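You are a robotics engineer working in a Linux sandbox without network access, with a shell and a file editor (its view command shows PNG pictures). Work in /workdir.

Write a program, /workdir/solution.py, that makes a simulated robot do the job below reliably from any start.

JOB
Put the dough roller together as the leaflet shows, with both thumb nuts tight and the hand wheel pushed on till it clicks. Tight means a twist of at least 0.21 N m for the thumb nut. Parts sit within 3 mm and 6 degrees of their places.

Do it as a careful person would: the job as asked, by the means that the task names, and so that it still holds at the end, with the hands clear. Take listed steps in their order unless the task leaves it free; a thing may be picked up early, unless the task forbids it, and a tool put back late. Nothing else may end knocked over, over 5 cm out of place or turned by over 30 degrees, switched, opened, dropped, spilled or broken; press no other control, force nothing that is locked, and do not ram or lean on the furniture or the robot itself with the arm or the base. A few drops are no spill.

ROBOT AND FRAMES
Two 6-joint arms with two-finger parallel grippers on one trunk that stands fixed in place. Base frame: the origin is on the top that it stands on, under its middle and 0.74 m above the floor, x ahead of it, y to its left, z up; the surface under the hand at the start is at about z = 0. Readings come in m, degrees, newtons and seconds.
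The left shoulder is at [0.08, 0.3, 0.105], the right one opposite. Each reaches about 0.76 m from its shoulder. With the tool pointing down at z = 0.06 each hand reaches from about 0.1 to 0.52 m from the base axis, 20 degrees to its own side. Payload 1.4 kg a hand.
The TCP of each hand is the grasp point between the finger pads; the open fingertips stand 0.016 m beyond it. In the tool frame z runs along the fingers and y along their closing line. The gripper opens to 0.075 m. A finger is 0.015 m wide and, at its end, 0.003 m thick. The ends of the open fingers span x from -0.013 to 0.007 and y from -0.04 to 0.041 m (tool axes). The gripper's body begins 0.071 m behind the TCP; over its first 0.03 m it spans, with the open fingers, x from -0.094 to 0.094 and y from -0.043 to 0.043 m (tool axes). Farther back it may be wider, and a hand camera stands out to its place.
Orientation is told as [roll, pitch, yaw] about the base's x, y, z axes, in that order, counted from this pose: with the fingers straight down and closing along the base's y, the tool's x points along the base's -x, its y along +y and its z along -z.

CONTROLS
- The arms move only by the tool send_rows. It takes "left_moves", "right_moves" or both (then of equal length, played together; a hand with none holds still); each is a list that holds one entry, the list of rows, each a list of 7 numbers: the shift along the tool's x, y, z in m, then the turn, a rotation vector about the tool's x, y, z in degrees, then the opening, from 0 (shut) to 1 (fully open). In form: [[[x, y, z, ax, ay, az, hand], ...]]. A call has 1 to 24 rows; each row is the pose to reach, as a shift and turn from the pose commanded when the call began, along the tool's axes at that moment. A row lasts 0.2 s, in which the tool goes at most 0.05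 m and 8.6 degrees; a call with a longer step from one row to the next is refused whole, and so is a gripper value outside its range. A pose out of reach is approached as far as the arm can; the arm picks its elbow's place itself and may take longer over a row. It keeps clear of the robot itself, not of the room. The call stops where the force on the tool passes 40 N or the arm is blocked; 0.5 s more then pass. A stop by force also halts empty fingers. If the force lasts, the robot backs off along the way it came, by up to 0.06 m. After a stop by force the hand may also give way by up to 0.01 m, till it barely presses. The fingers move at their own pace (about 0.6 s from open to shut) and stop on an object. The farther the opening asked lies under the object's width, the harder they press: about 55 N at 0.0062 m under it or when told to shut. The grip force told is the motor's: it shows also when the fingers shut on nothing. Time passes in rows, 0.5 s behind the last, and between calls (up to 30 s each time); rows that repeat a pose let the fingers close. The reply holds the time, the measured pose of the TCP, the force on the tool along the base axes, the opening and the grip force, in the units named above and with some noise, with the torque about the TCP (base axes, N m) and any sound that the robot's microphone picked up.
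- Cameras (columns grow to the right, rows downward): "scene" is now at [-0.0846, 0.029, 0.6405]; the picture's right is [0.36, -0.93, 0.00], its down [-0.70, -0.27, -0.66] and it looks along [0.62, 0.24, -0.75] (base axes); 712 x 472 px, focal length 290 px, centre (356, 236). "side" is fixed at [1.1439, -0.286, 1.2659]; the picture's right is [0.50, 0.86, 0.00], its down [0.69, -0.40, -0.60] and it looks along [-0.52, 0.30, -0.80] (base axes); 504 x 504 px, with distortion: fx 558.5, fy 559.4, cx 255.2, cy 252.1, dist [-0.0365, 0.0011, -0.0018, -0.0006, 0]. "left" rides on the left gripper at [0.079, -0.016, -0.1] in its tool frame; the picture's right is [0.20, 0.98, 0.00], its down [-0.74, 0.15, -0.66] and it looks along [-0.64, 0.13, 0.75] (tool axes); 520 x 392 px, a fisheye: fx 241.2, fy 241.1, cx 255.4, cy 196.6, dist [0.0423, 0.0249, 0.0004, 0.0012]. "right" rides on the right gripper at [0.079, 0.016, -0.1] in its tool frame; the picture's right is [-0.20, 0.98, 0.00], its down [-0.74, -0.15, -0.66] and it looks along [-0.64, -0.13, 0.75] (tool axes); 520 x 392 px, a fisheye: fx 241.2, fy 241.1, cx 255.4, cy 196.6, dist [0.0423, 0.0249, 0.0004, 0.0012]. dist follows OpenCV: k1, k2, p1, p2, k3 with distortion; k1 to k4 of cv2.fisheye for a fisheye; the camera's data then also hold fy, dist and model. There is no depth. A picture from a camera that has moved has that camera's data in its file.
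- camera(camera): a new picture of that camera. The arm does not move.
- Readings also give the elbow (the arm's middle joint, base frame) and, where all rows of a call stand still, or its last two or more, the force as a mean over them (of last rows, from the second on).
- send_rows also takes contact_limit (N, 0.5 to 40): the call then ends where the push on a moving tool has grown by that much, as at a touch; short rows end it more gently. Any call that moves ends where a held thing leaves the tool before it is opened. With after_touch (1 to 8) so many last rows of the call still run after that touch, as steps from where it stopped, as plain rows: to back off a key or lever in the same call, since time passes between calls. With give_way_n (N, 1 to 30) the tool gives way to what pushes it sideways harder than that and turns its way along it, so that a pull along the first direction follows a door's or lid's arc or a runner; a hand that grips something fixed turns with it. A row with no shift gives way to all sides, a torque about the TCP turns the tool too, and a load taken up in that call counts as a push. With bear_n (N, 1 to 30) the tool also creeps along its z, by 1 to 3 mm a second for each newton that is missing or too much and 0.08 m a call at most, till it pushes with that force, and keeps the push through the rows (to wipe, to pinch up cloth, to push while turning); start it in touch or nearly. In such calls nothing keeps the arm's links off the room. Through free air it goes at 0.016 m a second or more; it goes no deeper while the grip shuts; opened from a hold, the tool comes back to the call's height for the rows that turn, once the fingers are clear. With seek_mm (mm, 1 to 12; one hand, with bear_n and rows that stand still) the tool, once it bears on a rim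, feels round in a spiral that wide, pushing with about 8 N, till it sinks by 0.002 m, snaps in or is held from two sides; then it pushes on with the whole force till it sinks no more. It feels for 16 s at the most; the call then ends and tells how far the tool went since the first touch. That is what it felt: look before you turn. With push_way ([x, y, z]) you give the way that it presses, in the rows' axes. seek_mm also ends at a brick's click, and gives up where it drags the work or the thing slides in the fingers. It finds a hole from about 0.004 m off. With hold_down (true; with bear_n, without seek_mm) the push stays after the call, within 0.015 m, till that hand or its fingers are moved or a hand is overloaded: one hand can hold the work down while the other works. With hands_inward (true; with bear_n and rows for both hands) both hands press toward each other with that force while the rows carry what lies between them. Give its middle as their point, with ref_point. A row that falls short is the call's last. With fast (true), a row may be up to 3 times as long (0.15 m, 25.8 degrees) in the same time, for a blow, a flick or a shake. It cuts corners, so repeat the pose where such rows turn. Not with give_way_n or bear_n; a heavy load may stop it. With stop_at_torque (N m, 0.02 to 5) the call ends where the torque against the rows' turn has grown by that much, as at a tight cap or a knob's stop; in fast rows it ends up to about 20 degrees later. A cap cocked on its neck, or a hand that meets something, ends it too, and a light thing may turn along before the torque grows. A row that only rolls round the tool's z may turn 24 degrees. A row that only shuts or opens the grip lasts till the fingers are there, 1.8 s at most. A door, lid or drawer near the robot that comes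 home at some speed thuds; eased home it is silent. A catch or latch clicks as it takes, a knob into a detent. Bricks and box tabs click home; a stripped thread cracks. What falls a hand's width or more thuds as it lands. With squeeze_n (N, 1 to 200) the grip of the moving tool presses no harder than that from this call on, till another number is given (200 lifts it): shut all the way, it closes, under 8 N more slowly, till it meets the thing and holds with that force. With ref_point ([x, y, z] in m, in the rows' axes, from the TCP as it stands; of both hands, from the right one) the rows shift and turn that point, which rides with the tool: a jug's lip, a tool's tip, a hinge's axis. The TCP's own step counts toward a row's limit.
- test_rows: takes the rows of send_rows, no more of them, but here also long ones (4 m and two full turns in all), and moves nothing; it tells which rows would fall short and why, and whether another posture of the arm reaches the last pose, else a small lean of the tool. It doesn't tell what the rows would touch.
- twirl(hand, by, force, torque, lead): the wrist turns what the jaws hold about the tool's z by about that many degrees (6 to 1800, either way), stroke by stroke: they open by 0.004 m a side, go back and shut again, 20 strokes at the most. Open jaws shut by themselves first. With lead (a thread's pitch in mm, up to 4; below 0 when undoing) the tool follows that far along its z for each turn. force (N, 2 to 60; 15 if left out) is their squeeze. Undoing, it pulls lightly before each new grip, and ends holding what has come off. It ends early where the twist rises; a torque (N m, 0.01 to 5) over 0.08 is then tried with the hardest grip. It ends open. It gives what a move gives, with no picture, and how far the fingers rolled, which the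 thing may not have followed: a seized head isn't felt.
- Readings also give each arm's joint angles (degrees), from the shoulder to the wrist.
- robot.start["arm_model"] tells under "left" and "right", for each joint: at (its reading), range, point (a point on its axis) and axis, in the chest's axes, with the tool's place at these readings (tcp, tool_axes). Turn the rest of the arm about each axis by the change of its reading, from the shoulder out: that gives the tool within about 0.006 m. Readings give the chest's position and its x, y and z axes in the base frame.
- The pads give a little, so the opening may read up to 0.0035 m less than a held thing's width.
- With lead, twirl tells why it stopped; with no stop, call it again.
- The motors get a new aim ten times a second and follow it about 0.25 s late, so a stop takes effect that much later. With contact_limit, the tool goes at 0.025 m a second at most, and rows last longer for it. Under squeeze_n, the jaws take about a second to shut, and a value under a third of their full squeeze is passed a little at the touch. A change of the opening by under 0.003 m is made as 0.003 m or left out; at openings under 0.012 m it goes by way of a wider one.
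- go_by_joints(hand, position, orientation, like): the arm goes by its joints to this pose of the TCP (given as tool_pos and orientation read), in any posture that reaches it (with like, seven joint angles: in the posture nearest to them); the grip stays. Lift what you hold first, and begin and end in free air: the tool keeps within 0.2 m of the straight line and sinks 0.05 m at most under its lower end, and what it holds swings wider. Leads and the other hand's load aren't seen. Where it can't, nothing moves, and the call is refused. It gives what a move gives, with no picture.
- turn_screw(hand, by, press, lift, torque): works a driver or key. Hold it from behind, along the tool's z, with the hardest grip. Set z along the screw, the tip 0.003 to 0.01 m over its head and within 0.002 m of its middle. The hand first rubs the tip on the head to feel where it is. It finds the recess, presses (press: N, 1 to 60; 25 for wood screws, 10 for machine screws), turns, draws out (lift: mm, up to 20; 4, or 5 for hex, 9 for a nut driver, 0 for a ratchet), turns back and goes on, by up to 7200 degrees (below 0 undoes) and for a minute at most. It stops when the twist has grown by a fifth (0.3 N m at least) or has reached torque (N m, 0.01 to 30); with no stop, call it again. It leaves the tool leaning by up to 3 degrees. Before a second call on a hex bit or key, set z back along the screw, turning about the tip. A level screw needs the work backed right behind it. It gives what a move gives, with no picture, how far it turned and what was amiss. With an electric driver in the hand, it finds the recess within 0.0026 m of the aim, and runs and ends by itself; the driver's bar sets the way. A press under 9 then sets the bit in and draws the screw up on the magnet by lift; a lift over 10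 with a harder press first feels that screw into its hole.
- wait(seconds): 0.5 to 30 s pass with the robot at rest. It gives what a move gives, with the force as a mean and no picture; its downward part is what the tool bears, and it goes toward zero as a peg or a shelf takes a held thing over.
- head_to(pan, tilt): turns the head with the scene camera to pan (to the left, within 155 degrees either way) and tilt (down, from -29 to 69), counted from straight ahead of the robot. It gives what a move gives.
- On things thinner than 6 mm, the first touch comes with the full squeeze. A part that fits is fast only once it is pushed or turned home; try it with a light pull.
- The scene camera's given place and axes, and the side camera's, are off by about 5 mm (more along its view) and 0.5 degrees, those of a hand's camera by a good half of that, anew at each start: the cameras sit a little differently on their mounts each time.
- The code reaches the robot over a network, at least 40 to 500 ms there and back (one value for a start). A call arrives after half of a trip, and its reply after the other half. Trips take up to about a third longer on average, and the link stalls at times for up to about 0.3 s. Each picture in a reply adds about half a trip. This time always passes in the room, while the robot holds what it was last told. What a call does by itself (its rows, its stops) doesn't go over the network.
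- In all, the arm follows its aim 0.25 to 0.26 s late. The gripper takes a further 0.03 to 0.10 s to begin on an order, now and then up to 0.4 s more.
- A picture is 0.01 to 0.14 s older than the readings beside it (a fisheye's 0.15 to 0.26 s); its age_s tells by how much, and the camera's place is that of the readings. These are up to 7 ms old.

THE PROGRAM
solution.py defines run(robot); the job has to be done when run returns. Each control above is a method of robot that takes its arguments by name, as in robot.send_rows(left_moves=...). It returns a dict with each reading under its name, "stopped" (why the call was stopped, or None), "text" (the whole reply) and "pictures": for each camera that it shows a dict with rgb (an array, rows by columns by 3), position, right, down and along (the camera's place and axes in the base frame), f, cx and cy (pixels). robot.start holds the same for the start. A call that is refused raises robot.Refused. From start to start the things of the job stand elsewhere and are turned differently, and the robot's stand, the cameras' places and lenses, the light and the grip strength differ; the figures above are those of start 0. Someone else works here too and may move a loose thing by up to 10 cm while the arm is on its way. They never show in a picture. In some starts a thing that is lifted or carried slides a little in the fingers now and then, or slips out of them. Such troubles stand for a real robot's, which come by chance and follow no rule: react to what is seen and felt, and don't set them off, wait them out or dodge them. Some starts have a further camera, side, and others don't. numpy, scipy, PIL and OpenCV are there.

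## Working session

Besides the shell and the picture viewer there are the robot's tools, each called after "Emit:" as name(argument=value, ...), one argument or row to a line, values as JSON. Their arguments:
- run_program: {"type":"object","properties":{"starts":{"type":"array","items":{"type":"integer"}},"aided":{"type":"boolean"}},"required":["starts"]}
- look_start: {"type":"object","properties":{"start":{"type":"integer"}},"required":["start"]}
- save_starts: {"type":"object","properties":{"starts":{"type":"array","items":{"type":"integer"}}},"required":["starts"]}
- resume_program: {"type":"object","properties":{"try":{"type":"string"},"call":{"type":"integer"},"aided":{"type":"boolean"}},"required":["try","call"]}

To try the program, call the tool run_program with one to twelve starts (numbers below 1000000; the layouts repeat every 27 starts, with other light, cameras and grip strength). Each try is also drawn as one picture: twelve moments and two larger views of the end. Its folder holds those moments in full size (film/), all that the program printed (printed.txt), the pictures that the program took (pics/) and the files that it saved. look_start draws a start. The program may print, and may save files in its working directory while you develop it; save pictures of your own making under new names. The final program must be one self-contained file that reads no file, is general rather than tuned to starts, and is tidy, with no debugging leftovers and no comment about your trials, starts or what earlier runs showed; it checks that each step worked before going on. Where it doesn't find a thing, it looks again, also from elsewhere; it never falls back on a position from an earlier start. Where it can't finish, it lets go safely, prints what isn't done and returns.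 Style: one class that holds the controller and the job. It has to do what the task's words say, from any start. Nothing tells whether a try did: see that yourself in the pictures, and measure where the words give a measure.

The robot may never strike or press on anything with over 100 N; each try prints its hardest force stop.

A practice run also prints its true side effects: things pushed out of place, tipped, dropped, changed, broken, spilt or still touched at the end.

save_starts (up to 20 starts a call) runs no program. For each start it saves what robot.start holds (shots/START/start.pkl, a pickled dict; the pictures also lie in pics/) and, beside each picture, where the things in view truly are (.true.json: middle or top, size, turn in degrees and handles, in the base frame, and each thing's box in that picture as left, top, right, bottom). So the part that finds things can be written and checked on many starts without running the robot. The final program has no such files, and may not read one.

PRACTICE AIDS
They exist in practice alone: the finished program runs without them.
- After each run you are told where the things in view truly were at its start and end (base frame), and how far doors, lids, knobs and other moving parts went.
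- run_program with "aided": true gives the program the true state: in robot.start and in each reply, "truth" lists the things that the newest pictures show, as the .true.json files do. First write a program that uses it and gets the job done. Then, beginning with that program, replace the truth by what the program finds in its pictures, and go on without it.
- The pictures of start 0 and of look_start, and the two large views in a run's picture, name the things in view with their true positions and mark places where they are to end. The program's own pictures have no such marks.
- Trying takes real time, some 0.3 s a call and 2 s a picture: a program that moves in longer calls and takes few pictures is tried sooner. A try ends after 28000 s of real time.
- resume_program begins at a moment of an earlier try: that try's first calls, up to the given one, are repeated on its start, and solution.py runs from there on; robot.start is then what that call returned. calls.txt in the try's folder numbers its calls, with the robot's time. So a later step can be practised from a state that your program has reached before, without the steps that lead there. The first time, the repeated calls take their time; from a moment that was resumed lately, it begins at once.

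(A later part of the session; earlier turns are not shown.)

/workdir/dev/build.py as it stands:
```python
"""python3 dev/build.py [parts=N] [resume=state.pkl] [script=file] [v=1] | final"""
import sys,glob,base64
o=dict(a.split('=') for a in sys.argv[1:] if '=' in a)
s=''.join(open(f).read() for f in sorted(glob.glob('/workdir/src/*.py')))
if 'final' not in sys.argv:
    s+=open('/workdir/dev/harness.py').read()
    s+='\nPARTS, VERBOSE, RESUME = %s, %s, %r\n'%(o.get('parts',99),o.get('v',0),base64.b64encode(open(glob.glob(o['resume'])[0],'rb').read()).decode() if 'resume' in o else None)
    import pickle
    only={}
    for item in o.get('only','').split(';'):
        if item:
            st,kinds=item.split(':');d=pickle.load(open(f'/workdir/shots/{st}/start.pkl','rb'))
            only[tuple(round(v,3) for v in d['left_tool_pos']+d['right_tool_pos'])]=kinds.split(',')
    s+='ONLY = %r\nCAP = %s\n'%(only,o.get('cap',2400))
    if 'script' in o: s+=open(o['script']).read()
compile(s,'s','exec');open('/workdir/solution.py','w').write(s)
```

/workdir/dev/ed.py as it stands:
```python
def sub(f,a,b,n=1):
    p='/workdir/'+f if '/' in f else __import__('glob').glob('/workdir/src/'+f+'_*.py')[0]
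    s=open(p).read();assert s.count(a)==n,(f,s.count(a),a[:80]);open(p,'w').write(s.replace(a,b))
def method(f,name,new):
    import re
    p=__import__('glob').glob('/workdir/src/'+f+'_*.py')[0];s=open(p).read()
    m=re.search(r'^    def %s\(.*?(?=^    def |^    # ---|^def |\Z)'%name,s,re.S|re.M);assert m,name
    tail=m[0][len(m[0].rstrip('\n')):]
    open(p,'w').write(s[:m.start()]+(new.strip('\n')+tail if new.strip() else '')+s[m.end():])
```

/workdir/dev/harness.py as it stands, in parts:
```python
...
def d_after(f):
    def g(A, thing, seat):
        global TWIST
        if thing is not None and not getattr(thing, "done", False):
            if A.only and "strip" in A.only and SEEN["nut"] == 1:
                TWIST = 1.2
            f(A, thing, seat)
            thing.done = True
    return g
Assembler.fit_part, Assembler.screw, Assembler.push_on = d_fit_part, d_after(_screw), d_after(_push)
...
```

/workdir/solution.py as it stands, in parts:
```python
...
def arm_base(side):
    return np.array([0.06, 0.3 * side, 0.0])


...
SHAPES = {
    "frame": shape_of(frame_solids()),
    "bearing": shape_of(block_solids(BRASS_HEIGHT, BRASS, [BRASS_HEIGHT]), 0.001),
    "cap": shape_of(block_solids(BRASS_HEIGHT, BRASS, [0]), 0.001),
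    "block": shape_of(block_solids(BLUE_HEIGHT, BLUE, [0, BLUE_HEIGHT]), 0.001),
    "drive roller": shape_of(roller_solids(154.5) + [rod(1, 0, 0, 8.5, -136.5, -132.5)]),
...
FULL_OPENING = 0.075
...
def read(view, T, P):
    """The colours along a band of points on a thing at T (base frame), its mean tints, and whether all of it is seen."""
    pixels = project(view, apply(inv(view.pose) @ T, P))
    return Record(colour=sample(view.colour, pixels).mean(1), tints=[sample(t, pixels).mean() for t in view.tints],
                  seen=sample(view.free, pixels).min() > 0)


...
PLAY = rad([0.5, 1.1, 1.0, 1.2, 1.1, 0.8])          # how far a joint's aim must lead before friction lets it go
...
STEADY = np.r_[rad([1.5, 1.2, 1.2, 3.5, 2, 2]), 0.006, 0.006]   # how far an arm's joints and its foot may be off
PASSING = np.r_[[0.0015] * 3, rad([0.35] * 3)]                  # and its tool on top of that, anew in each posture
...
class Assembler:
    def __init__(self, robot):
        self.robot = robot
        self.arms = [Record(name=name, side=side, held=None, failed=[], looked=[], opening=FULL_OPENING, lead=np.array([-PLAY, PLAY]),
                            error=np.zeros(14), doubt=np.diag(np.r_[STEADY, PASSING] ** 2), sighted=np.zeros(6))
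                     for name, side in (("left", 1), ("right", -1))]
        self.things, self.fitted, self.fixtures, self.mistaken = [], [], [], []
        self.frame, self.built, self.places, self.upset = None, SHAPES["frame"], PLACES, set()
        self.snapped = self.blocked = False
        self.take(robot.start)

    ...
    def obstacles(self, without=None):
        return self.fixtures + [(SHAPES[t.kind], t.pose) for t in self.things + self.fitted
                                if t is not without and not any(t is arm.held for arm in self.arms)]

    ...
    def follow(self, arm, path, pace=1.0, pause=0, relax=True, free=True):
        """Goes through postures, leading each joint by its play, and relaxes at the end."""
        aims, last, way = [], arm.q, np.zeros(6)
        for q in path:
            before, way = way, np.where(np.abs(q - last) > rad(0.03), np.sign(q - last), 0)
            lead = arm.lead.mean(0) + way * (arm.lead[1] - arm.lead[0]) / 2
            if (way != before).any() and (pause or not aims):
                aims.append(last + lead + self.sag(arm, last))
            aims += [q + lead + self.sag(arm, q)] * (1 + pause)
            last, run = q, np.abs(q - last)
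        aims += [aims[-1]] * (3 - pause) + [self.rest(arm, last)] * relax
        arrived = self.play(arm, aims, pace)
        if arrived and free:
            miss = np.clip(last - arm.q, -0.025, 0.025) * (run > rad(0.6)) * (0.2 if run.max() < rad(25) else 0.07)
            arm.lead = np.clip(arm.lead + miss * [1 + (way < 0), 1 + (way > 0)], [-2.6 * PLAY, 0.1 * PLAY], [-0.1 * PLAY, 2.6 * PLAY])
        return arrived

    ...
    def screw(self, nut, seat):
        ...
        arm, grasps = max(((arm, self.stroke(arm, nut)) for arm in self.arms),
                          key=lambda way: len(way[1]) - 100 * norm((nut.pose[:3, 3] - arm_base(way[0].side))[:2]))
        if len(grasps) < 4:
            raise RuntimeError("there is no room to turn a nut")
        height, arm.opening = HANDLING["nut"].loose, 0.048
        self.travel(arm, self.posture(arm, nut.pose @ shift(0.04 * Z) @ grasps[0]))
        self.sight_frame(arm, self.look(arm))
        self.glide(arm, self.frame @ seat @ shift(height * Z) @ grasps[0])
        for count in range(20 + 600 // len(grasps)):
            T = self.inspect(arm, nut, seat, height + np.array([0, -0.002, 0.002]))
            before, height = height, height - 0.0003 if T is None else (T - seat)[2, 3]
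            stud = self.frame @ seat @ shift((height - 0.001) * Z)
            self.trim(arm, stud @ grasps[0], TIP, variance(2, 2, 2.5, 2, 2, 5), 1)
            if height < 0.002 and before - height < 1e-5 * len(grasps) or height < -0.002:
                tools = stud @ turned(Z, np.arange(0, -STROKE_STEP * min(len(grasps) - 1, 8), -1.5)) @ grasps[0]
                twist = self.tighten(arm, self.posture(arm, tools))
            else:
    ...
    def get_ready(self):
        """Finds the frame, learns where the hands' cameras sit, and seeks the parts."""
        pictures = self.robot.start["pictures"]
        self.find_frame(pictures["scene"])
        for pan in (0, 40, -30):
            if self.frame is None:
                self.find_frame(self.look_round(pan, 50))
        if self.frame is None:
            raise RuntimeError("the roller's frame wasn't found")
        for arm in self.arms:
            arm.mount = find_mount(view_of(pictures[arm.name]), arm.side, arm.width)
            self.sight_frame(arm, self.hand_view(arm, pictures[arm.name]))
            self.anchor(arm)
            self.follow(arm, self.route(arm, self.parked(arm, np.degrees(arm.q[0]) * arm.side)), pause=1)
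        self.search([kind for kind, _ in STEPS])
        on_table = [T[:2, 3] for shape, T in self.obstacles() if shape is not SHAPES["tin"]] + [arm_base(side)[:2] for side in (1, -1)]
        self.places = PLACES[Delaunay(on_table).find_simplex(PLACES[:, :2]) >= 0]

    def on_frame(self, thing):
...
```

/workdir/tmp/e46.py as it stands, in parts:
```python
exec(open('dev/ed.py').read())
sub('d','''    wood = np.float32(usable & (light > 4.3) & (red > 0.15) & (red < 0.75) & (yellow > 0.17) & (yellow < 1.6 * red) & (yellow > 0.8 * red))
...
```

```bash
cd /workdir && cat > tmp/e47.py <<'EOF'
exec(open('dev/ed.py').read())
sub('dev/harness.py','''            f(A, thing, seat)
            thing.done = True
    return g''','''            out = f(A, thing, seat)
            thing.done = True
            return out
        return 0
    return g''')
sub('f','''        self.arms = [Record(name=name, side=side, held=None, failed=[], looked=[], opening=FULL_OPENING, lead=np.array([-PLAY, PLAY]),
                            error=np.zeros(14), doubt=np.diag(np.r_[STEADY, PASSING] ** 2), sighted=np.zeros(6))
''','''        self.arms = [Record(name=name, side=side, held=None, failed=[], looked=[], opening=FULL_OPENING, sighted=np.zeros(6),
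                            lead=np.array([-PLAY, PLAY]), error=np.zeros(14), doubt=np.diag(np.r_[STEADY, PASSING] ** 2))
''')
sub('f','''            arm.lead = np.clip(arm.lead + miss * [1 + (way < 0), 1 + (way > 0)], [-2.6 * PLAY, 0.1 * PLAY], [-0.1 * PLAY, 2.6 * PLAY])
''','''            lead = arm.lead + miss * [1 + (way < 0), 1 + (way > 0)]
            arm.lead = np.clip(lead, [-2.6 * PLAY, 0.1 * PLAY], [-0.1 * PLAY, 2.6 * PLAY])
''')
sub('h','''        on_table = [T[:2, 3] for shape, T in self.obstacles() if shape is not SHAPES["tin"]] + [arm_base(side)[:2] for side in (1, -1)]
''','''        on_table = [T[:2, 3] for shape, T in self.obstacles() if shape is not SHAPES["tin"]]
        on_table += [arm_base(arm.side)[:2] for arm in self.arms]
''')
EOF
python3 tmp/e47.py && python3 dev/build.py final && wc solution.py && cat tmp/u15.py | head -30 && (timeout 300 python3 tmp/u15.py 0 8 15 2>&1 | tail -12 &  timeout 400 python3 tmp/b5.py 0 2>&1 | tail -20; wait); python3 -m pyflakes solution.py 2>&1 | head
```

```text
  2095  14996 116966 solution.py
exec(open('dev/fake.py').read())
def load(st):
    A=Assembler(Record(start=reading(PARK)));f=sorted(glob.glob(sorted(glob.glob(f'runs/02[789]_start{st}')+glob.glob(f'runs/030_start{st}'))[-1]+'/s0*bearing.pkl'))[0]
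    n,S,_=pickle.load(open(f,'rb'));A.frame=S['frame'];A.fixtures=[(SHAPES[s],T) for s,T in S['fixtures']];A.things=S['things']
    for t in A.things: t.pose=planar(*t.pose[:2,3],yaw_of(t.pose))@RESTS[t.kind];t.sure=True;t.home=None;t.fallen=False
    for a in A.arms:a.mount=np.diag([1,a.side,1,1])@MOUNT@np.diag([a.side,1,1,1])
    A.search=lambda *a:None
    on=[T[:2, 3] for shape, T in A.obstacles() if shape is not SHAPES["tin"]] + [arm_base(side)[:2] for side in (1, -1)];A.places=PLACES[Delaunay(on).find_simplex(PLACES[:, :2]) >= 0]
    return A
def desc(p):
    z=p.grasp[:3,2];sk=np.degrees(norm(gap(p.grasp,p.tool)[3:]));y=apply(p.grasp,TIP)[1]*1e3
    return ('k%d'%sk if sk>1 else '')+('y%d'%round(y) if abs(y)>5 else '')
def go(A,arm,T):
    goal=A.posture(arm,T);path=A.route(arm,goal);q=np.vstack([np.linspace(a,b,30) for a,b in zip([arm.q]+path,path)]);r=A.room(arm,q,arm.opening);arm.q=goal
    return '[ROUTE %.0f]'%(r.min()*1e3) if r.min()<min(.008,r[0]-.004,r[-1]-.004) else '*'*(len(path)==5)
def step(A,kind,seat):
    txt=kind[:3]+':'
    for k in range(6):
        things=A.loose(kind)
        if not things: txt+='?';A.fitted.append(Record(kind=kind,pose=A.frame@seat));break
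        p=A.choose(kind,seat);A.untidy=False;arm=p.arm;how=HANDLING[kind];txt+="" if p.thing.kind==kind and p.thing.pose[2,2]>0 else "{%s}"%p.thing.kind
        if kind not in STANDS and p.reach<(-2.5 if kind in ("plate","bridge") else -4.5):
            m,arm2,gp,a,b=max(A.shoves(p.thing),key=lambda w:w[0],default=[-np.inf]*5)
            if m>p.reach-1: p.thing.pose=p.thing.pose@b@inv(a);txt+='W'*(gp>.02);txt+='S%s%.1f(%d,%d)>'%(arm2.name[0],m,*p.thing.pose[:2,3]*1e3);continue
        txt+=p.arm.name[0].upper()+'%.1f'%-p.merit+('T' if p.thing.pose[2,2]<.8 else '')
        if not np.isfinite(p.merit): txt+='!!!(reach%.1f)'%p.reach
        else:
            txt+=desc(p)+('(r%.1f)'%p.reach if p.reach<-2 else '');arm.opening=p.gape
            txt+=go(A,arm,shift(HOVER*Z)@p.thing.pose@p.tool);arm.held=p.thing;p.thing.grip=inv(p.grasp);arm.opening=0
            txt+=go(A,arm,A.tool_at(arm,p.goal,how.above) if p.last else shift(.03*Z)@p.goal@p.grasp);arm.held=None;txt+="<e%d>"%np.degrees(arm.q[2]) if arm.q[2]<.75 else ""
0 14s bea:L0.7 bea:L0.8 dri:L0.2 blo:R2.1>L0.6 blo:L1.9>L0.4 upp:L0.1 cap:L2.6 cap:L0.4 bri:L4.6>L3.0y55 nut:L0.0 nut:R1.5>L0.0 pla:L1.8y-20 pla:L4.6k14y45(r-2.3)>L0.5 whe:L1.4*
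8 8s bea:L0.8 bea:R0.9 dri:L0.2 blo:L0.6 blo:R2.1>R0.6 upp:L0.2 cap:R4.4>L2.9 cap:R0.6<e40> bri:L2.3y-25 nut:L0.0 nut:R0.2<e37> pla:R7.5y20*<e26> pla:R2.0y-20 whe:R1.4
15 9s bea:L0.8 bea:L0.8 dri:L0.2 blo:L0.6 blo:R1.9>L0.4 upp:L0.2 cap:L2.9 cap:L0.5 bri:L5.2k15y55 nut:L0.3 nut:L0.4 pla:L9.7y-70<e37> pla:R2.7y-20>L0.5 whe:R2.0
032_start66 [] 14 14 ['dr q0.89 d0.62/-0.59 s0.96', 'up q0.79 d0.58/-0.74 s0.08']
032_start68 [] 14 14 ['up q0.80 d0.33/-0.58 s0.08', 'dr q0.75 d0.44/-0.55 s1.03']
033_start60 [] 14 14 ['dr q0.87 d0.66/-0.53 s1.08', 'up q0.84 d0.72/-0.64 s0.07']
033_start64 [('cap', array([613.,  40.]))] 14 14 ['dr q0.80 d0.68/-0.42 s0.92', 'up q0.74 d0.23/-0.52 s0.13']
033_start69 [] 14 14 ['dr q0.86 d0.69/-0.51 s1.00', 'up q0.79 d0.70/-0.62 s0.10']
033_start71 [] 14 14 ['dr q0.87 d0.75/-0.49 s0.98', 'up q0.73 d0.76/-0.54 s0.07']
033_start74 [] 14 14 ['dr q0.84 d0.17/-0.56 s0.77', 'up q0.76 d0.18/-0.68 s0.06']
033_start76 [] 14 14 ['up q0.80 d0.64/-0.65 s0.05', 'dr q0.73 d0.48/-0.57 s1.07']
037_start100 [] 14 14 ['dr q0.87 d0.47/-0.51 s0.87', 'upH q0.66 d0.24/-0.59 s0.19']
037_start106 [] 14 14 ['dr q0.81 d-0.30/-0.52 s0.74', 'up q0.76 d0.65/-0.55 s0.04']
037_start115 [] 14 14 ['up q0.69 d-0.30/-0.56 s0.14', 'dr q0.75 d0.52/-0.47 s0.80']
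037_start87 [] 14 14 ['dr q0.79 d0.52/-0.60 s0.91', 'up q0.75 d0.48/-0.70 s0.08']
037_start91 [] 14 14 ['dr q0.80 d0.62/-0.52 s0.80', 'up q0.69 d-0.30/-0.58 s0.15']
037_start96 [] 14 14 ['dr q0.84 d0.61/-0.47 s0.81', 'up q0.74 d0.41/-0.59 s0.05']
038_start108 [] 14 14 ['up q0.71 d0.24/-0.60 s0.05', 'dr q0.79 d0.22/-0.53 s0.66']
038_start110 [] 14 14 ['dr q0.84 d0.42/-0.58 s1.00', 'up q0.76 d0.45/-0.66 s0.05']
038_start112 [] 14 14 ['dr q0.77 d0.56/-0.48 s0.83', 'up q0.79 d0.72/-0.57 s0.09']
038_start117 [] 14 14 ['dr q0.79 d-0.30/-0.57 s0.93', 'up q0.73 d0.26/-0.66 s0.13']
038_start120 [] 14 14 ['dr q0.85 d0.58/-0.55 s0.92', 'up q0.86 d0.64/-0.68 s0.05']
038_start131 [] 14 14 ['dr q0.83 d0.72/-0.48 s1.12', 'up q0.77 d0.71/-0.56 s0.08']
python3.13: No module named pyflakes
```

```bash
cd /workdir && cat > tmp/undef.py <<'EOF'
import symtable,builtins,ast,re
src=open('/workdir/solution.py').read()
top=symtable.symtable(src,'s','exec');G={s.get_name() for s in top.get_symbols() if s.is_assigned() or s.is_imported() or s.is_namespace()}
def walk(t):
    for s in t.get_symbols():
        if s.is_global() and s.is_referenced() and s.get_name() not in G and not hasattr(builtins,s.get_name()): print('undefined',t.get_name(),s.get_name())
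        if t.get_type()==symtable.SymbolTableType.FUNCTION and s.is_local() and not s.is_referenced() and s.get_name()!='_' and not any(s.get_name() in c.get_identifiers() for c in t.get_children()): print('unused',t.get_name(),s.get_name())
    for c in t.get_children(): walk(c)
walk(top)
for n in ast.walk(ast.parse(src)):
    if isinstance(n,ast.FunctionDef) and len(re.findall(r'\b%s\b'%n.name,src))<2: print('never called',n.name)
for g in G:
    if len(re.findall(r'\b%s\b'%g,src))<2: print('unused global',g)
EOF
python3 tmp/undef.py; grep -n "print\|open(\|pickle\|truth" solution.py; cp -r src tmp/src_046
```

```text
unused genexpr .0
unused clearance P
unused shape_of corner
unused genexpr .0
unused joined moved
unused genexpr .0
unused tints_of wood
unused genexpr .0
unused showing_through hidden
unused agreement depth
unused genexpr .0
unused genexpr .0
unused hand_balls t
unused genexpr .0
unused genexpr .0
unused tool self
unused posture self
unused motion self
unused balls self
unused obstacles without
unused genexpr .0
unused genexpr .0
unused genexpr .0
unused parked self
unused screens without
unused screens eye
unused forget thing
unused genexpr .0
unused genexpr .0
unused identify self
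unused identify gear
unused genexpr .0
unused genexpr .0
unused genexpr .0
unused hunt floor
unused genexpr .0
unused release self
unused release arm
unused release seats
unused release grasps
unused release width
unused genexpr .0
unused genexpr .0
unused genexpr .0
unused genexpr .0
unused rated arm
unused slides self
unused genexpr .0
unused genexpr .0
unused offset self
unused inspect others
unused inspect spread
unused screw count
unused genexpr .0
unused choose seat
unused choose gives
unused genexpr .0
never called __init__
2087:            print(f"Done: all parts are seated, the nuts took {twists[0]:.2f} and {twists[1]:.2f} N m, and the wheel clicked.")
2089:            print(f"Stopped: {trouble}. Not done: {', '.join(kind for kind, _ in undone)}.")
```

```bash
cd /workdir && python3 - <<'EOF'
exec(open('dev/ed.py').read())
sub('h','for count in range(20 + 600 // len(grasps)):','for _ in range(20 + 600 // len(grasps)):')
EOF
python3 dev/build.py final && cp src/* tmp/src_046/ && python3 -c "import solution; print('ok')"; grep -c "count" solution.py
```

```text
ok
34
```

Emit:
run_program(
  starts=[144,145,146,147,148,149,151,152,153,155,156,157],
)

```text
start 144: the program ran to its end; ended at 1740 s after 777 calls; force stops 0; side effects: none; picture: runs/046_start144/film.png
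truly, at the start (base frame, m): 
truly, at the end (base frame, m): bronze bush middle [0.42, 0.06, 0.06], turned 94.0 degrees; bronze bush middle [0.419, 0.061, 0.127], turned -85.0 degrees; gap block middle [0.42, 0.06, 0.094], turned -85.0 degrees; bronze bush middle [0.4, 0.29, 0.06], turned -85.0 degrees; bronze bush middle [0.4, 0.29, 0.127], turned -85.0 degrees; gap block middle [0.4, 0.29, 0.094], turned -85.0 degrees; long roller middle [0.41, 0.171, 0.069], turned 5.0 degrees; short roller middle [0.409, 0.181, 0.116], turned 5.0 degrees; top bridge middle [0.409, 0.175, 0.149], turned -85.0 degrees; feed board middle [0.477, 0.181, 0.084], turned -85.0 degrees; feed board middle [0.342, 0.17, 0.084], turned 95.0 degrees; thumb nut middle [0.428, 0.292, 0.155], turned -143.0 degrees; thumb nut middle [0.447, 0.063, 0.155], turned 75.0 degrees; hand wheel middle [0.424, 0.018, 0.069], turned 5.0 degrees; roller rest middle [0.299, 0.464, 0.011], turned -67.0 degrees
Done: all parts are seated, the nuts took 0.47 and 0.57 N m, and the wheel clicked.

start 145: the program ran to its end; ended at 4086 s after 1427 calls; force stops 0; side effects: none; picture: runs/046_start145/film.png
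truly, at the start (base frame, m): 
truly, at the end (base frame, m): bronze bush middle [0.421, 0.03, 0.06], turned -87.0 degrees; bronze bush middle [0.407, 0.26, 0.127], turned -87.0 degrees; gap block middle [0.408, 0.261, 0.094], turned -87.0 degrees; bronze bush middle [0.407, 0.261, 0.06], turned 93.0 degrees; bronze bush middle [0.42, 0.031, 0.127], turned -86.0 degrees; gap block middle [0.421, 0.03, 0.094], turned -87.0 degrees; long roller middle [0.414, 0.141, 0.069], turned 3.0 degrees; short roller middle [0.414, 0.152, 0.116], turned 3.0 degrees; top bridge middle [0.414, 0.145, 0.149], turned -87.0 degrees; feed board middle [0.481, 0.149, 0.084], turned -87.0 degrees; feed board middle [0.345, 0.142, 0.084], turned 93.0 degrees; thumb nut middle [0.436, 0.261, 0.155], turned -124.0 degrees; thumb nut middle [0.448, 0.032, 0.155], turned 88.0 degrees; hand wheel middle [0.457, -0.051, 0.011], turned 92.0 degrees; roller rest middle [0.375, 0.4, 0.011], turned -78.0 degrees
Stopped: the wheel couldn't be put in. Not done: wheel.

start 146: the program ran to its end; ended at 1780 s after 821 calls; force stops 0; side effects: none; picture: runs/046_start146/film.png
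truly, at the start (base frame, m): 
truly, at the end (base frame, m): bronze bush middle [0.339, 0.366, 0.06], turned 101.0 degrees; bronze bush middle [0.339, 0.366, 0.127], turned -79.0 degrees; gap block middle [0.384, 0.14, 0.094], turned -79.0 degrees; bronze bush middle [0.384, 0.14, 0.06], turned -79.0 degrees; bronze bush middle [0.384, 0.141, 0.127], turned -79.0 degrees; gap block middle [0.339, 0.366, 0.094], turned 101.0 degrees; long roller middle [0.363, 0.249, 0.069], turned 11.0 degrees; short roller middle [0.36, 0.259, 0.116], turned 11.0 degrees; top bridge middle [0.362, 0.253, 0.149], turned 101.0 degrees; feed board middle [0.429, 0.267, 0.084], turned 101.0 degrees; feed board middle [0.295, 0.24, 0.084], turned 101.0 degrees; thumb nut middle [0.367, 0.371, 0.155], turned -173.0 degrees; thumb nut middle [0.412, 0.146, 0.155], turned 175.0 degrees; hand wheel middle [0.393, 0.098, 0.069], turned 11.0 degrees; roller rest middle [0.244, 0.486, 0.011], turned -76.0 degrees; dough roller leaflet middle [0.538, 0.502, 0.133], turned -74.0 degrees
Done: all parts are seated, the nuts took 0.46 and 0.59 N m, and the wheel clicked.

start 147: the program ran to its end; ended at 1666 s after 777 calls; force stops 0; side effects: none; picture: runs/046_start147/film.png
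truly, at the start (base frame, m): 
truly, at the end (base frame, m): bronze bush middle [0.372, 0.345, 0.06], turned -81.0 degrees; bronze bush middle [0.372, 0.345, 0.127], turned -81.0 degrees; gap block middle [0.372, 0.345, 0.094], turned 99.0 degrees; bronze bush middle [0.409, 0.117, 0.06], turned 99.0 degrees; bronze bush middle [0.409, 0.118, 0.127], turned -81.0 degrees; gap block middle [0.409, 0.117, 0.094], turned -81.0 degrees; long roller middle [0.392, 0.227, 0.069], turned 9.0 degrees; short roller middle [0.39, 0.237, 0.116], turned 9.0 degrees; top bridge middle [0.39, 0.23, 0.149], turned 99.0 degrees; feed board middle [0.458, 0.242, 0.084], turned 99.0 degrees; feed board middle [0.323, 0.219, 0.084], turned -81.0 degrees; thumb nut middle [0.4, 0.349, 0.155], turned -22.0 degrees; thumb nut middle [0.437, 0.122, 0.155], turned 7.0 degrees; hand wheel middle [0.416, 0.075, 0.069], turned 9.0 degrees; roller rest middle [0.26, 0.505, 0.011], turned -73.0 degrees
Done: all parts are seated, the nuts took 0.46 and 0.56 N m, and the wheel clicked.

start 148: the program ran to its end; ended at 2220 s after 919 calls; force stops 0; side effects: none; picture: runs/046_start148/film.png
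truly, at the start (base frame, m): 
truly, at the end (base frame, m): bronze bush middle [0.454, 0.189, 0.06], turned 78.0 degrees; bronze bush middle [0.453, 0.189, 0.127], turned -102.0 degrees; gap block middle [0.453, 0.189, 0.094], turned 78.0 degrees; bronze bush middle [0.404, -0.036, 0.06], turned -102.0 degrees; bronze bush middle [0.404, -0.036, 0.127], turned 78.0 degrees; gap block middle [0.404, -0.036, 0.094], turned 77.0 degrees; long roller middle [0.428, 0.072, 0.069], turned -13.0 degrees; short roller middle [0.43, 0.082, 0.116], turned -12.0 degrees; top bridge middle [0.429, 0.076, 0.149], turned -102.0 degrees; feed board middle [0.495, 0.061, 0.084], turned 78.0 degrees; feed board middle [0.362, 0.091, 0.084], turned 78.0 degrees; thumb nut middle [0.432, -0.042, 0.155], turned 53.0 degrees; thumb nut middle [0.481, 0.182, 0.155], turned 91.0 degrees; hand wheel middle [0.394, -0.078, 0.069], turned -13.0 degrees; roller rest middle [0.433, 0.369, 0.011], turned -95.0 degrees
Done: all parts are seated, the nuts took 0.54 and 0.50 N m, and the wheel clicked.

start 149: the program ran to its end; ended at 1452 s after 708 calls; force stops 0; side effects: none; picture: runs/046_start149/film.png
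truly, at the start (base frame, m): 
truly, at the end (base frame, m): bronze bush middle [0.363, 0.143, 0.06], turned -83.0 degrees; bronze bush middle [0.334, 0.372, 0.127], turned -83.0 degrees; gap block middle [0.363, 0.142, 0.094], turned -83.0 degrees; bronze bush middle [0.333, 0.372, 0.06], turned -83.0 degrees; bronze bush middle [0.363, 0.142, 0.127], turned 97.0 degrees; gap block middle [0.334, 0.372, 0.094], turned 97.0 degrees; long roller middle [0.349, 0.253, 0.069], turned 7.0 degrees; short roller middle [0.348, 0.263, 0.116], turned 7.0 degrees; top bridge middle [0.349, 0.257, 0.149], turned -83.0 degrees; feed board middle [0.416, 0.265, 0.084], turned -83.0 degrees; feed board middle [0.281, 0.248, 0.084], turned 97.0 degrees; thumb nut middle [0.391, 0.146, 0.155], turned -44.0 degrees; thumb nut middle [0.362, 0.374, 0.155], turned 172.0 degrees; hand wheel middle [0.368, 0.101, 0.069], turned 7.0 degrees; roller rest middle [0.168, 0.492, 0.011], turned -77.0 degrees
Done: all parts are seated, the nuts took 0.50 and 0.47 N m, and the wheel clicked.

start 151: the program ran to its end; ended at 2052 s after 960 calls; force stops 0; side effects: none; picture: runs/046_start151/film.png
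truly, at the start (base frame, m): 
truly, at the end (base frame, m): bronze bush middle [0.442, 0.225, 0.06], turned -96.0 degrees; bronze bush middle [0.441, 0.225, 0.127], turned -96.0 degrees; gap block middle [0.415, -0.004, 0.094], turned -96.0 degrees; bronze bush middle [0.415, -0.004, 0.06], turned -97.0 degrees; bronze bush middle [0.415, -0.003, 0.127], turned 84.0 degrees; gap block middle [0.441, 0.225, 0.094], turned -96.0 degrees; long roller middle [0.428, 0.106, 0.069], turned -6.0 degrees; short roller middle [0.429, 0.117, 0.116], turned -6.0 degrees; top bridge middle [0.429, 0.11, 0.149], turned 84.0 degrees; feed board middle [0.497, 0.103, 0.084], turned -97.0 degrees; feed board middle [0.361, 0.118, 0.084], turned -96.0 degrees; thumb nut middle [0.469, 0.221, 0.155], turned 104.0 degrees; thumb nut middle [0.443, -0.007, 0.155], turned -109.0 degrees; hand wheel middle [0.411, -0.046, 0.069], turned -6.0 degrees; roller rest middle [0.362, 0.403, 0.011], turned -99.0 degrees
Done: all parts are seated, the nuts took 0.48 and 0.54 N m, and the wheel clicked.

start 152: the program ran to its end; ended at 1836 s after 875 calls; force stops 0; side effects: none; picture: runs/046_start152/film.png
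truly, at the start (base frame, m): 
truly, at the end (base frame, m): bronze bush middle [0.435, 0.182, 0.06], turned 81.0 degrees; bronze bush middle [0.435, 0.183, 0.127], turned -99.0 degrees; gap block middle [0.435, 0.183, 0.094], turned 81.0 degrees; bronze bush middle [0.401, -0.046, 0.06], turned 81.0 degrees; bronze bush middle [0.4, -0.046, 0.127], turned -99.0 degrees; gap block middle [0.401, -0.046, 0.094], turned -99.0 degrees; long roller middle [0.418, 0.064, 0.069], turned -9.0 degrees; short roller middle [0.418, 0.074, 0.116], turned -9.0 degrees; top bridge middle [0.418, 0.069, 0.149], turned 81.0 degrees; feed board middle [0.486, 0.058, 0.084], turned -99.0 degrees; feed board middle [0.35, 0.078, 0.084], turned -98.0 degrees; thumb nut middle [0.463, 0.178, 0.155], turned 126.0 degrees; thumb nut middle [0.428, -0.05, 0.155], turned 163.0 degrees; hand wheel middle [0.395, -0.088, 0.069], turned -9.0 degrees; roller rest middle [0.363, 0.327, 0.011], turned -94.0 degrees
Done: all parts are seated, the nuts took 0.53 and 0.52 N m, and the wheel clicked.

start 153: the program ran to its end; ended at 1844 s after 830 calls; force stops 0; side effects: none; picture: runs/046_start153/film.png
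truly, at the start (base frame, m): 
truly, at the end (base frame, m): bronze bush middle [0.432, 0.257, 0.06], turned 89.0 degrees; bronze bush middle [0.432, 0.257, 0.127], turned -91.0 degrees; gap block middle [0.426, 0.026, 0.094], turned 89.0 degrees; bronze bush middle [0.427, 0.027, 0.06], turned 89.0 degrees; bronze bush middle [0.426, 0.026, 0.127], turned -91.0 degrees; gap block middle [0.432, 0.257, 0.094], turned 89.0 degrees; long roller middle [0.43, 0.138, 0.069], turned -1.0 degrees; short roller middle [0.428, 0.148, 0.116], turned -1.0 degrees; top bridge middle [0.429, 0.142, 0.149], turned 89.0 degrees; feed board middle [0.498, 0.14, 0.084], turned -91.0 degrees; feed board middle [0.361, 0.143, 0.084], turned 89.0 degrees; thumb nut middle [0.455, 0.026, 0.155], turned 54.0 degrees; thumb nut middle [0.46, 0.256, 0.155], turned -46.0 degrees; hand wheel middle [0.426, -0.016, 0.069], turned -1.0 degrees; roller rest middle [0.371, 0.433, 0.011], turned -78.0 degrees
Done: all parts are seated, the nuts took 0.55 and 0.55 N m, and the wheel clicked.

start 155: the program ran to its end; ended at 2012 s after 953 calls; force stops 0; side effects: none; picture: runs/046_start155/film.png
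truly, at the start (base frame, m): 
truly, at the end (base frame, m): bronze bush middle [0.45, 0.189, 0.06], turned 78.0 degrees; bronze bush middle [0.45, 0.189, 0.127], turned 78.0 degrees; gap block middle [0.45, 0.189, 0.094], turned 78.0 degrees; bronze bush middle [0.402, -0.037, 0.06], turned -102.0 degrees; bronze bush middle [0.402, -0.037, 0.127], turned 78.0 degrees; gap block middle [0.402, -0.037, 0.094], turned -102.0 degrees; long roller middle [0.425, 0.072, 0.069], turned -12.0 degrees; short roller middle [0.427, 0.082, 0.116], turned -12.0 degrees; top bridge middle [0.426, 0.075, 0.149], turned 78.0 degrees; feed board middle [0.359, 0.091, 0.084], turned -102.0 degrees; feed board middle [0.492, 0.061, 0.084], turned 78.0 degrees; thumb nut middle [0.478, 0.182, 0.155], turned 136.0 degrees; thumb nut middle [0.429, -0.042, 0.155], turned -125.0 degrees; hand wheel middle [0.393, -0.078, 0.069], turned -12.0 degrees; wheel rest middle [0.398, -0.263, 0.014], turned -124.0 degrees; roller rest middle [0.422, 0.36, 0.011], turned -96.0 degrees
Done: all parts are seated, the nuts took 0.56 and 0.52 N m, and the wheel clicked.

start 156: the program ran to its end; ended at 1554 s after 725 calls; force stops 0; side effects: none; picture: runs/046_start156/film.png
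truly, at the start (base frame, m): 
truly, at the end (base frame, m): bronze bush middle [0.418, 0.27, 0.06], turned -89.0 degrees; bronze bush middle [0.418, 0.27, 0.127], turned -89.0 degrees; gap block middle [0.421, 0.039, 0.094], turned -89.0 degrees; bronze bush middle [0.421, 0.039, 0.06], turned 90.0 degrees; bronze bush middle [0.421, 0.04, 0.127], turned -89.0 degrees; gap block middle [0.418, 0.27, 0.094], turned 91.0 degrees; long roller middle [0.42, 0.15, 0.069], turned 1.0 degrees; short roller middle [0.42, 0.161, 0.116], turned 1.0 degrees; top bridge middle [0.419, 0.154, 0.149], turned 91.0 degrees; feed board middle [0.488, 0.155, 0.084], turned -89.0 degrees; feed board middle [0.351, 0.154, 0.084], turned -89.0 degrees; thumb nut middle [0.446, 0.269, 0.155], turned 31.0 degrees; thumb nut middle [0.449, 0.04, 0.155], turned 160.0 degrees; hand wheel middle [0.422, -0.003, 0.069], turned 1.0 degrees; roller rest middle [0.311, 0.415, 0.011], turned -82.0 degrees
Done: all parts are seated, the nuts took 0.67 and 0.55 N m, and the wheel clicked.

start 157: the program ran to its end; ended at 1851 s after 842 calls; force stops 0; side effects: none; picture: runs/046_start157/film.png
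truly, at the start (base frame, m): 
truly, at the end (base frame, m): bronze bush middle [0.394, 0.242, 0.06], turned -92.0 degrees; bronze bush middle [0.386, 0.011, 0.127], turned -91.0 degrees; gap block middle [0.386, 0.011, 0.094], turned -92.0 degrees; bronze bush middle [0.386, 0.011, 0.06], turned 88.0 degrees; bronze bush middle [0.394, 0.242, 0.127], turned 88.0 degrees; gap block middle [0.394, 0.242, 0.094], turned 88.0 degrees; long roller middle [0.39, 0.122, 0.069], turned -2.0 degrees; short roller middle [0.391, 0.132, 0.116], turned -2.0 degrees; top bridge middle [0.39, 0.126, 0.149], turned -92.0 degrees; feed board middle [0.458, 0.124, 0.084], turned -92.0 degrees; feed board middle [0.322, 0.128, 0.084], turned 88.0 degrees; thumb nut middle [0.423, 0.24, 0.155], turned 94.0 degrees; thumb nut middle [0.415, 0.01, 0.155], turned 172.0 degrees; hand wheel middle [0.385, -0.031, 0.069], turned -2.0 degrees; roller rest middle [0.275, 0.449, 0.011], turned -81.0 degrees
Done: all parts are seated, the nuts took 0.55 and 0.53 N m, and the wheel clicked.
```

```bash
cd /workdir; ls runs/046_start145 runs/046_start145/film; ls runs/046_start145/pics | wc -l; ls runs/046_start145/pics | grep png | awk '{printf "%s ", $0}' | sed 's/\.png//g' | tail -c 2500; cat dev/mont.py
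```

```text
runs/046_start145:
calls.txt
film
film.png
pics
printed.txt
solution.py

runs/046_start145/film:
00_0s.png
01_96s.png
02_255s.png
03_627s.png
04_962s.png
05_1471s.png
06_2366s.png
07_2789s.png
08_3124s.png
09_3443s.png
10_3723s.png
11_4086s.png
682
_left 121_left 1220_right 1225_left 1228_left 1238_right 1244_left 1246_left 124_left 1251_right 1256_left 1261_right 1263_right 1265_right 1270_left 1273_left 1275_left 1280_right 1283_right 1288_left 1293_right 1298_left 1303_right 1306_right 130_left 1311_left 1314_left 1319_right 1322_right 1324_right 1329_left 132_left 1331_left 1336_right 1338_right 1343_left 1349_scene 1351_scene 1356_scene 1358_left 1363_right 1365_right 1370_left 1372_left 1375_left 1379_right 1383_left 1388_right 138_right 1393_left 1396_left 1399_left 1402_left 1407_right 1409_right 1414_scene 1416_scene 1421_scene 1423_left 1428_right 1432_left 1437_right 1442_left 1445_left 1447_left 1452_right 1457_scene 1459_scene 1465_scene 1467_left 146_left 1472_right 1475_left 1479_right 1484_left 1486_left 1488_left 1490_right 1492_right 1494_right 1496_right 1499_right 1501_right 154_left 156_left 160_left 162_left 165_left 167_left 172_left 176_right 185_right 187_right 189_right 191_right 194_right 197_right 204_right 209_left 213_left 218_right 224_left 227_left 230_left 235_right 241_left 243_left 245_left 252_left 260_left 266_right 271_left 273_left 276_left 282_left 284_left 287_left 289_left 291_left 297_left 300_left 307_left 309_left 314_left 316_left 318_left 323_left 325_left 328_left 332_left 340_left 342_left 346_left 348_left 350_left 356_left 358_left 366_left 368_left 371_left 376_left 378_left 383_left 386_left 392_left 395_left 399_left 403_left 405_left 407_left 412_left 418_right 420_right 422_right 424_right 426_right 434_right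 445_left 451_left 453_left 455_left 461_left 463_left 465_left 473_left 483_left 491_left 499_left 508_left 516_left 524_left 532_left 541_left 549_left 557_left 566_left 574_left 582_left 590_left 599_left 607_left 629_left 639_left 641_left 645_left 647_left 649_left 652_left 657_left 659_left 661_left 668_left 677_left 685_left 692_left 699_left 707_left 714_left 721_left 728_left 735_left 743_left 751_left 758_left 765_left 772_left 780_left 788_left 795_left 803_left 823_left 830_left 832_left 836_left 838_left 843_left 847_right 849_right 851_right 853_right 855_right 863_right 865_right 867_right 870_right 872_right 874_right 877_right 879_right 881_right 884_right 887_right 889_right 891_right 900_right 910_left 916_left 920_left 923_left 927_left 931_left 937_left 942_right 944_right 946_right 953_right 955_right 959_right 963_right 965_right 969_right 971_right 975_right 979_right 983_right 988_right 991_right 993_right 997_right import sys,cv2,numpy as np
# usage: mont.py out cols scale rot files...
out,cols,sc,rot=sys.argv[1],int(sys.argv[2]),float(sys.argv[3]),int(sys.argv[4]); ims=[]
for f in sys.argv[5:]:
    im=cv2.imread(f)
    if rot and ('left' in f or 'right' in f): im=im[::-1,::-1]
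    im=cv2.resize(im,None,fx=sc,fy=sc,interpolation=cv2.INTER_CUBIC if sc>=1 else cv2.INTER_AREA)
    cv2.putText(im,f.split('/')[-1][:-4],(2,14),0,0.5,(0,255,255),1); ims.append(im)
h=max(i.shape[0] for i in ims);w=max(i.shape[1] for i in ims);rows=-(-len(ims)//cols)
W=np.zeros((rows*h,cols*w,3),np.uint8)
for k,im in enumerate(ims): W[k//cols*h:k//cols*h+im.shape[0],k%cols*w:k%cols*w+im.shape[1]]=im
cv2.imwrite(out,W)
```

View /workdir/runs/046_start145/film.png

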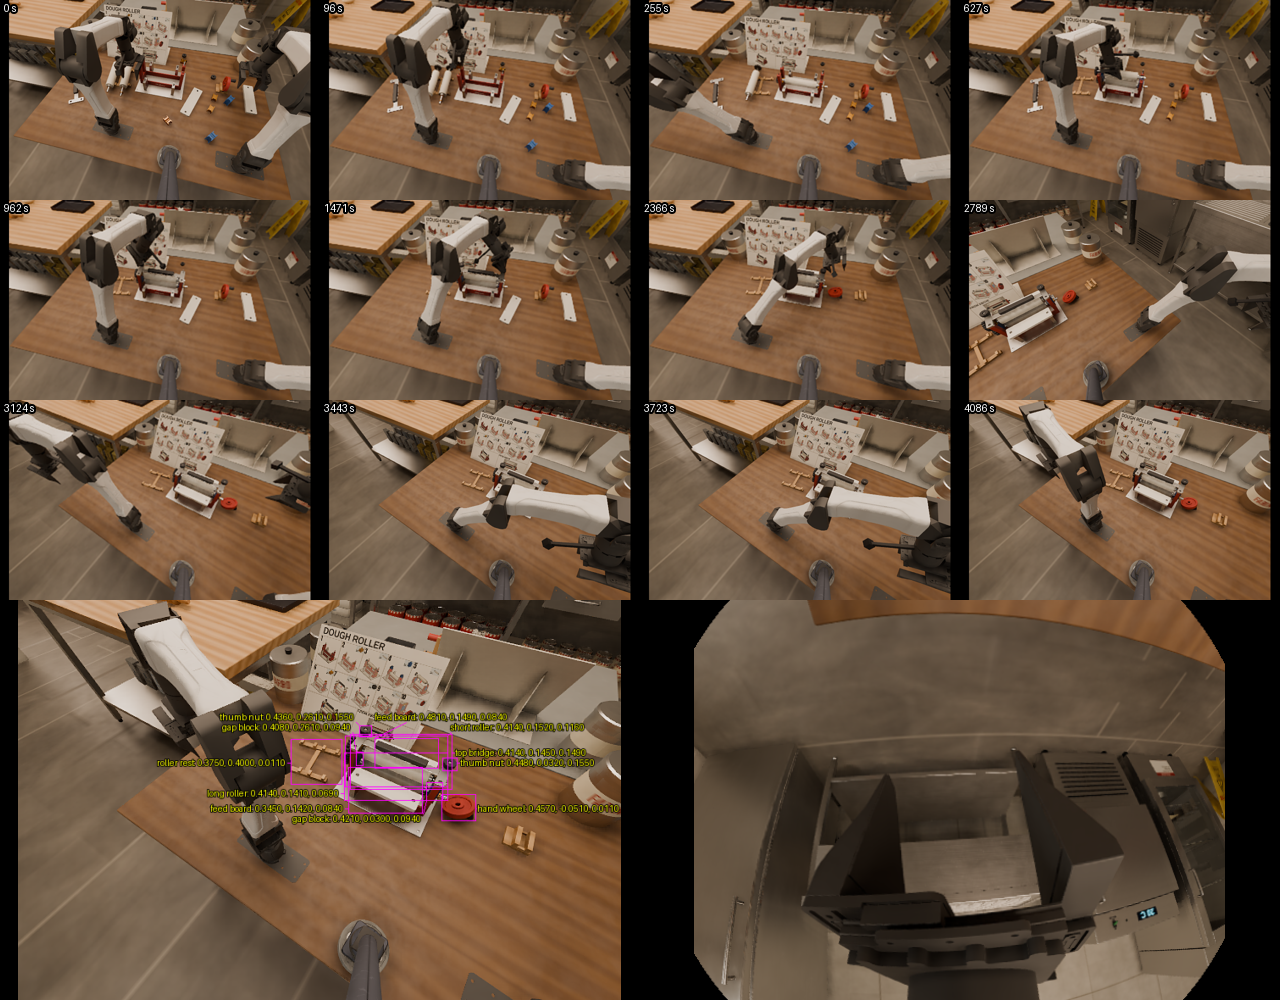

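```bash
cd /workdir && ls runs/046_start145/pics | grep png | sed 's/\.png//' | sort -n | awk -F_ '$1>=940 && $1<1130 {printf "%s ", $0}'; echo; cd runs/046_start145/pics; python3 /workdir/dev/mont.py /workdir/tmp/m.png 5 0.6 0 $(ls *.png | sort -n | awk -F_ '$1>=942 && $1<1012')
```

```text
942_right 944_right 946_right 953_right 955_right 959_right 963_right 965_right 969_right 971_right 975_right 979_right 983_right 988_right 991_right 993_right 997_right 1001_right 1005_right 1010_right 1013_right 1018_right 1020_right 1025_left 1030_right 1032_right 1037_left 1042_right 1045_right 1047_right 1049_right 1052_right 1060_right 1062_right 1065_right 1067_right 1069_right 1079_left 1082_left 1087_right 1093_left 1098_right 1101_right 1103_right 1105_right 1107_right 1112_left 1117_right 1122_left 1128_right 
```

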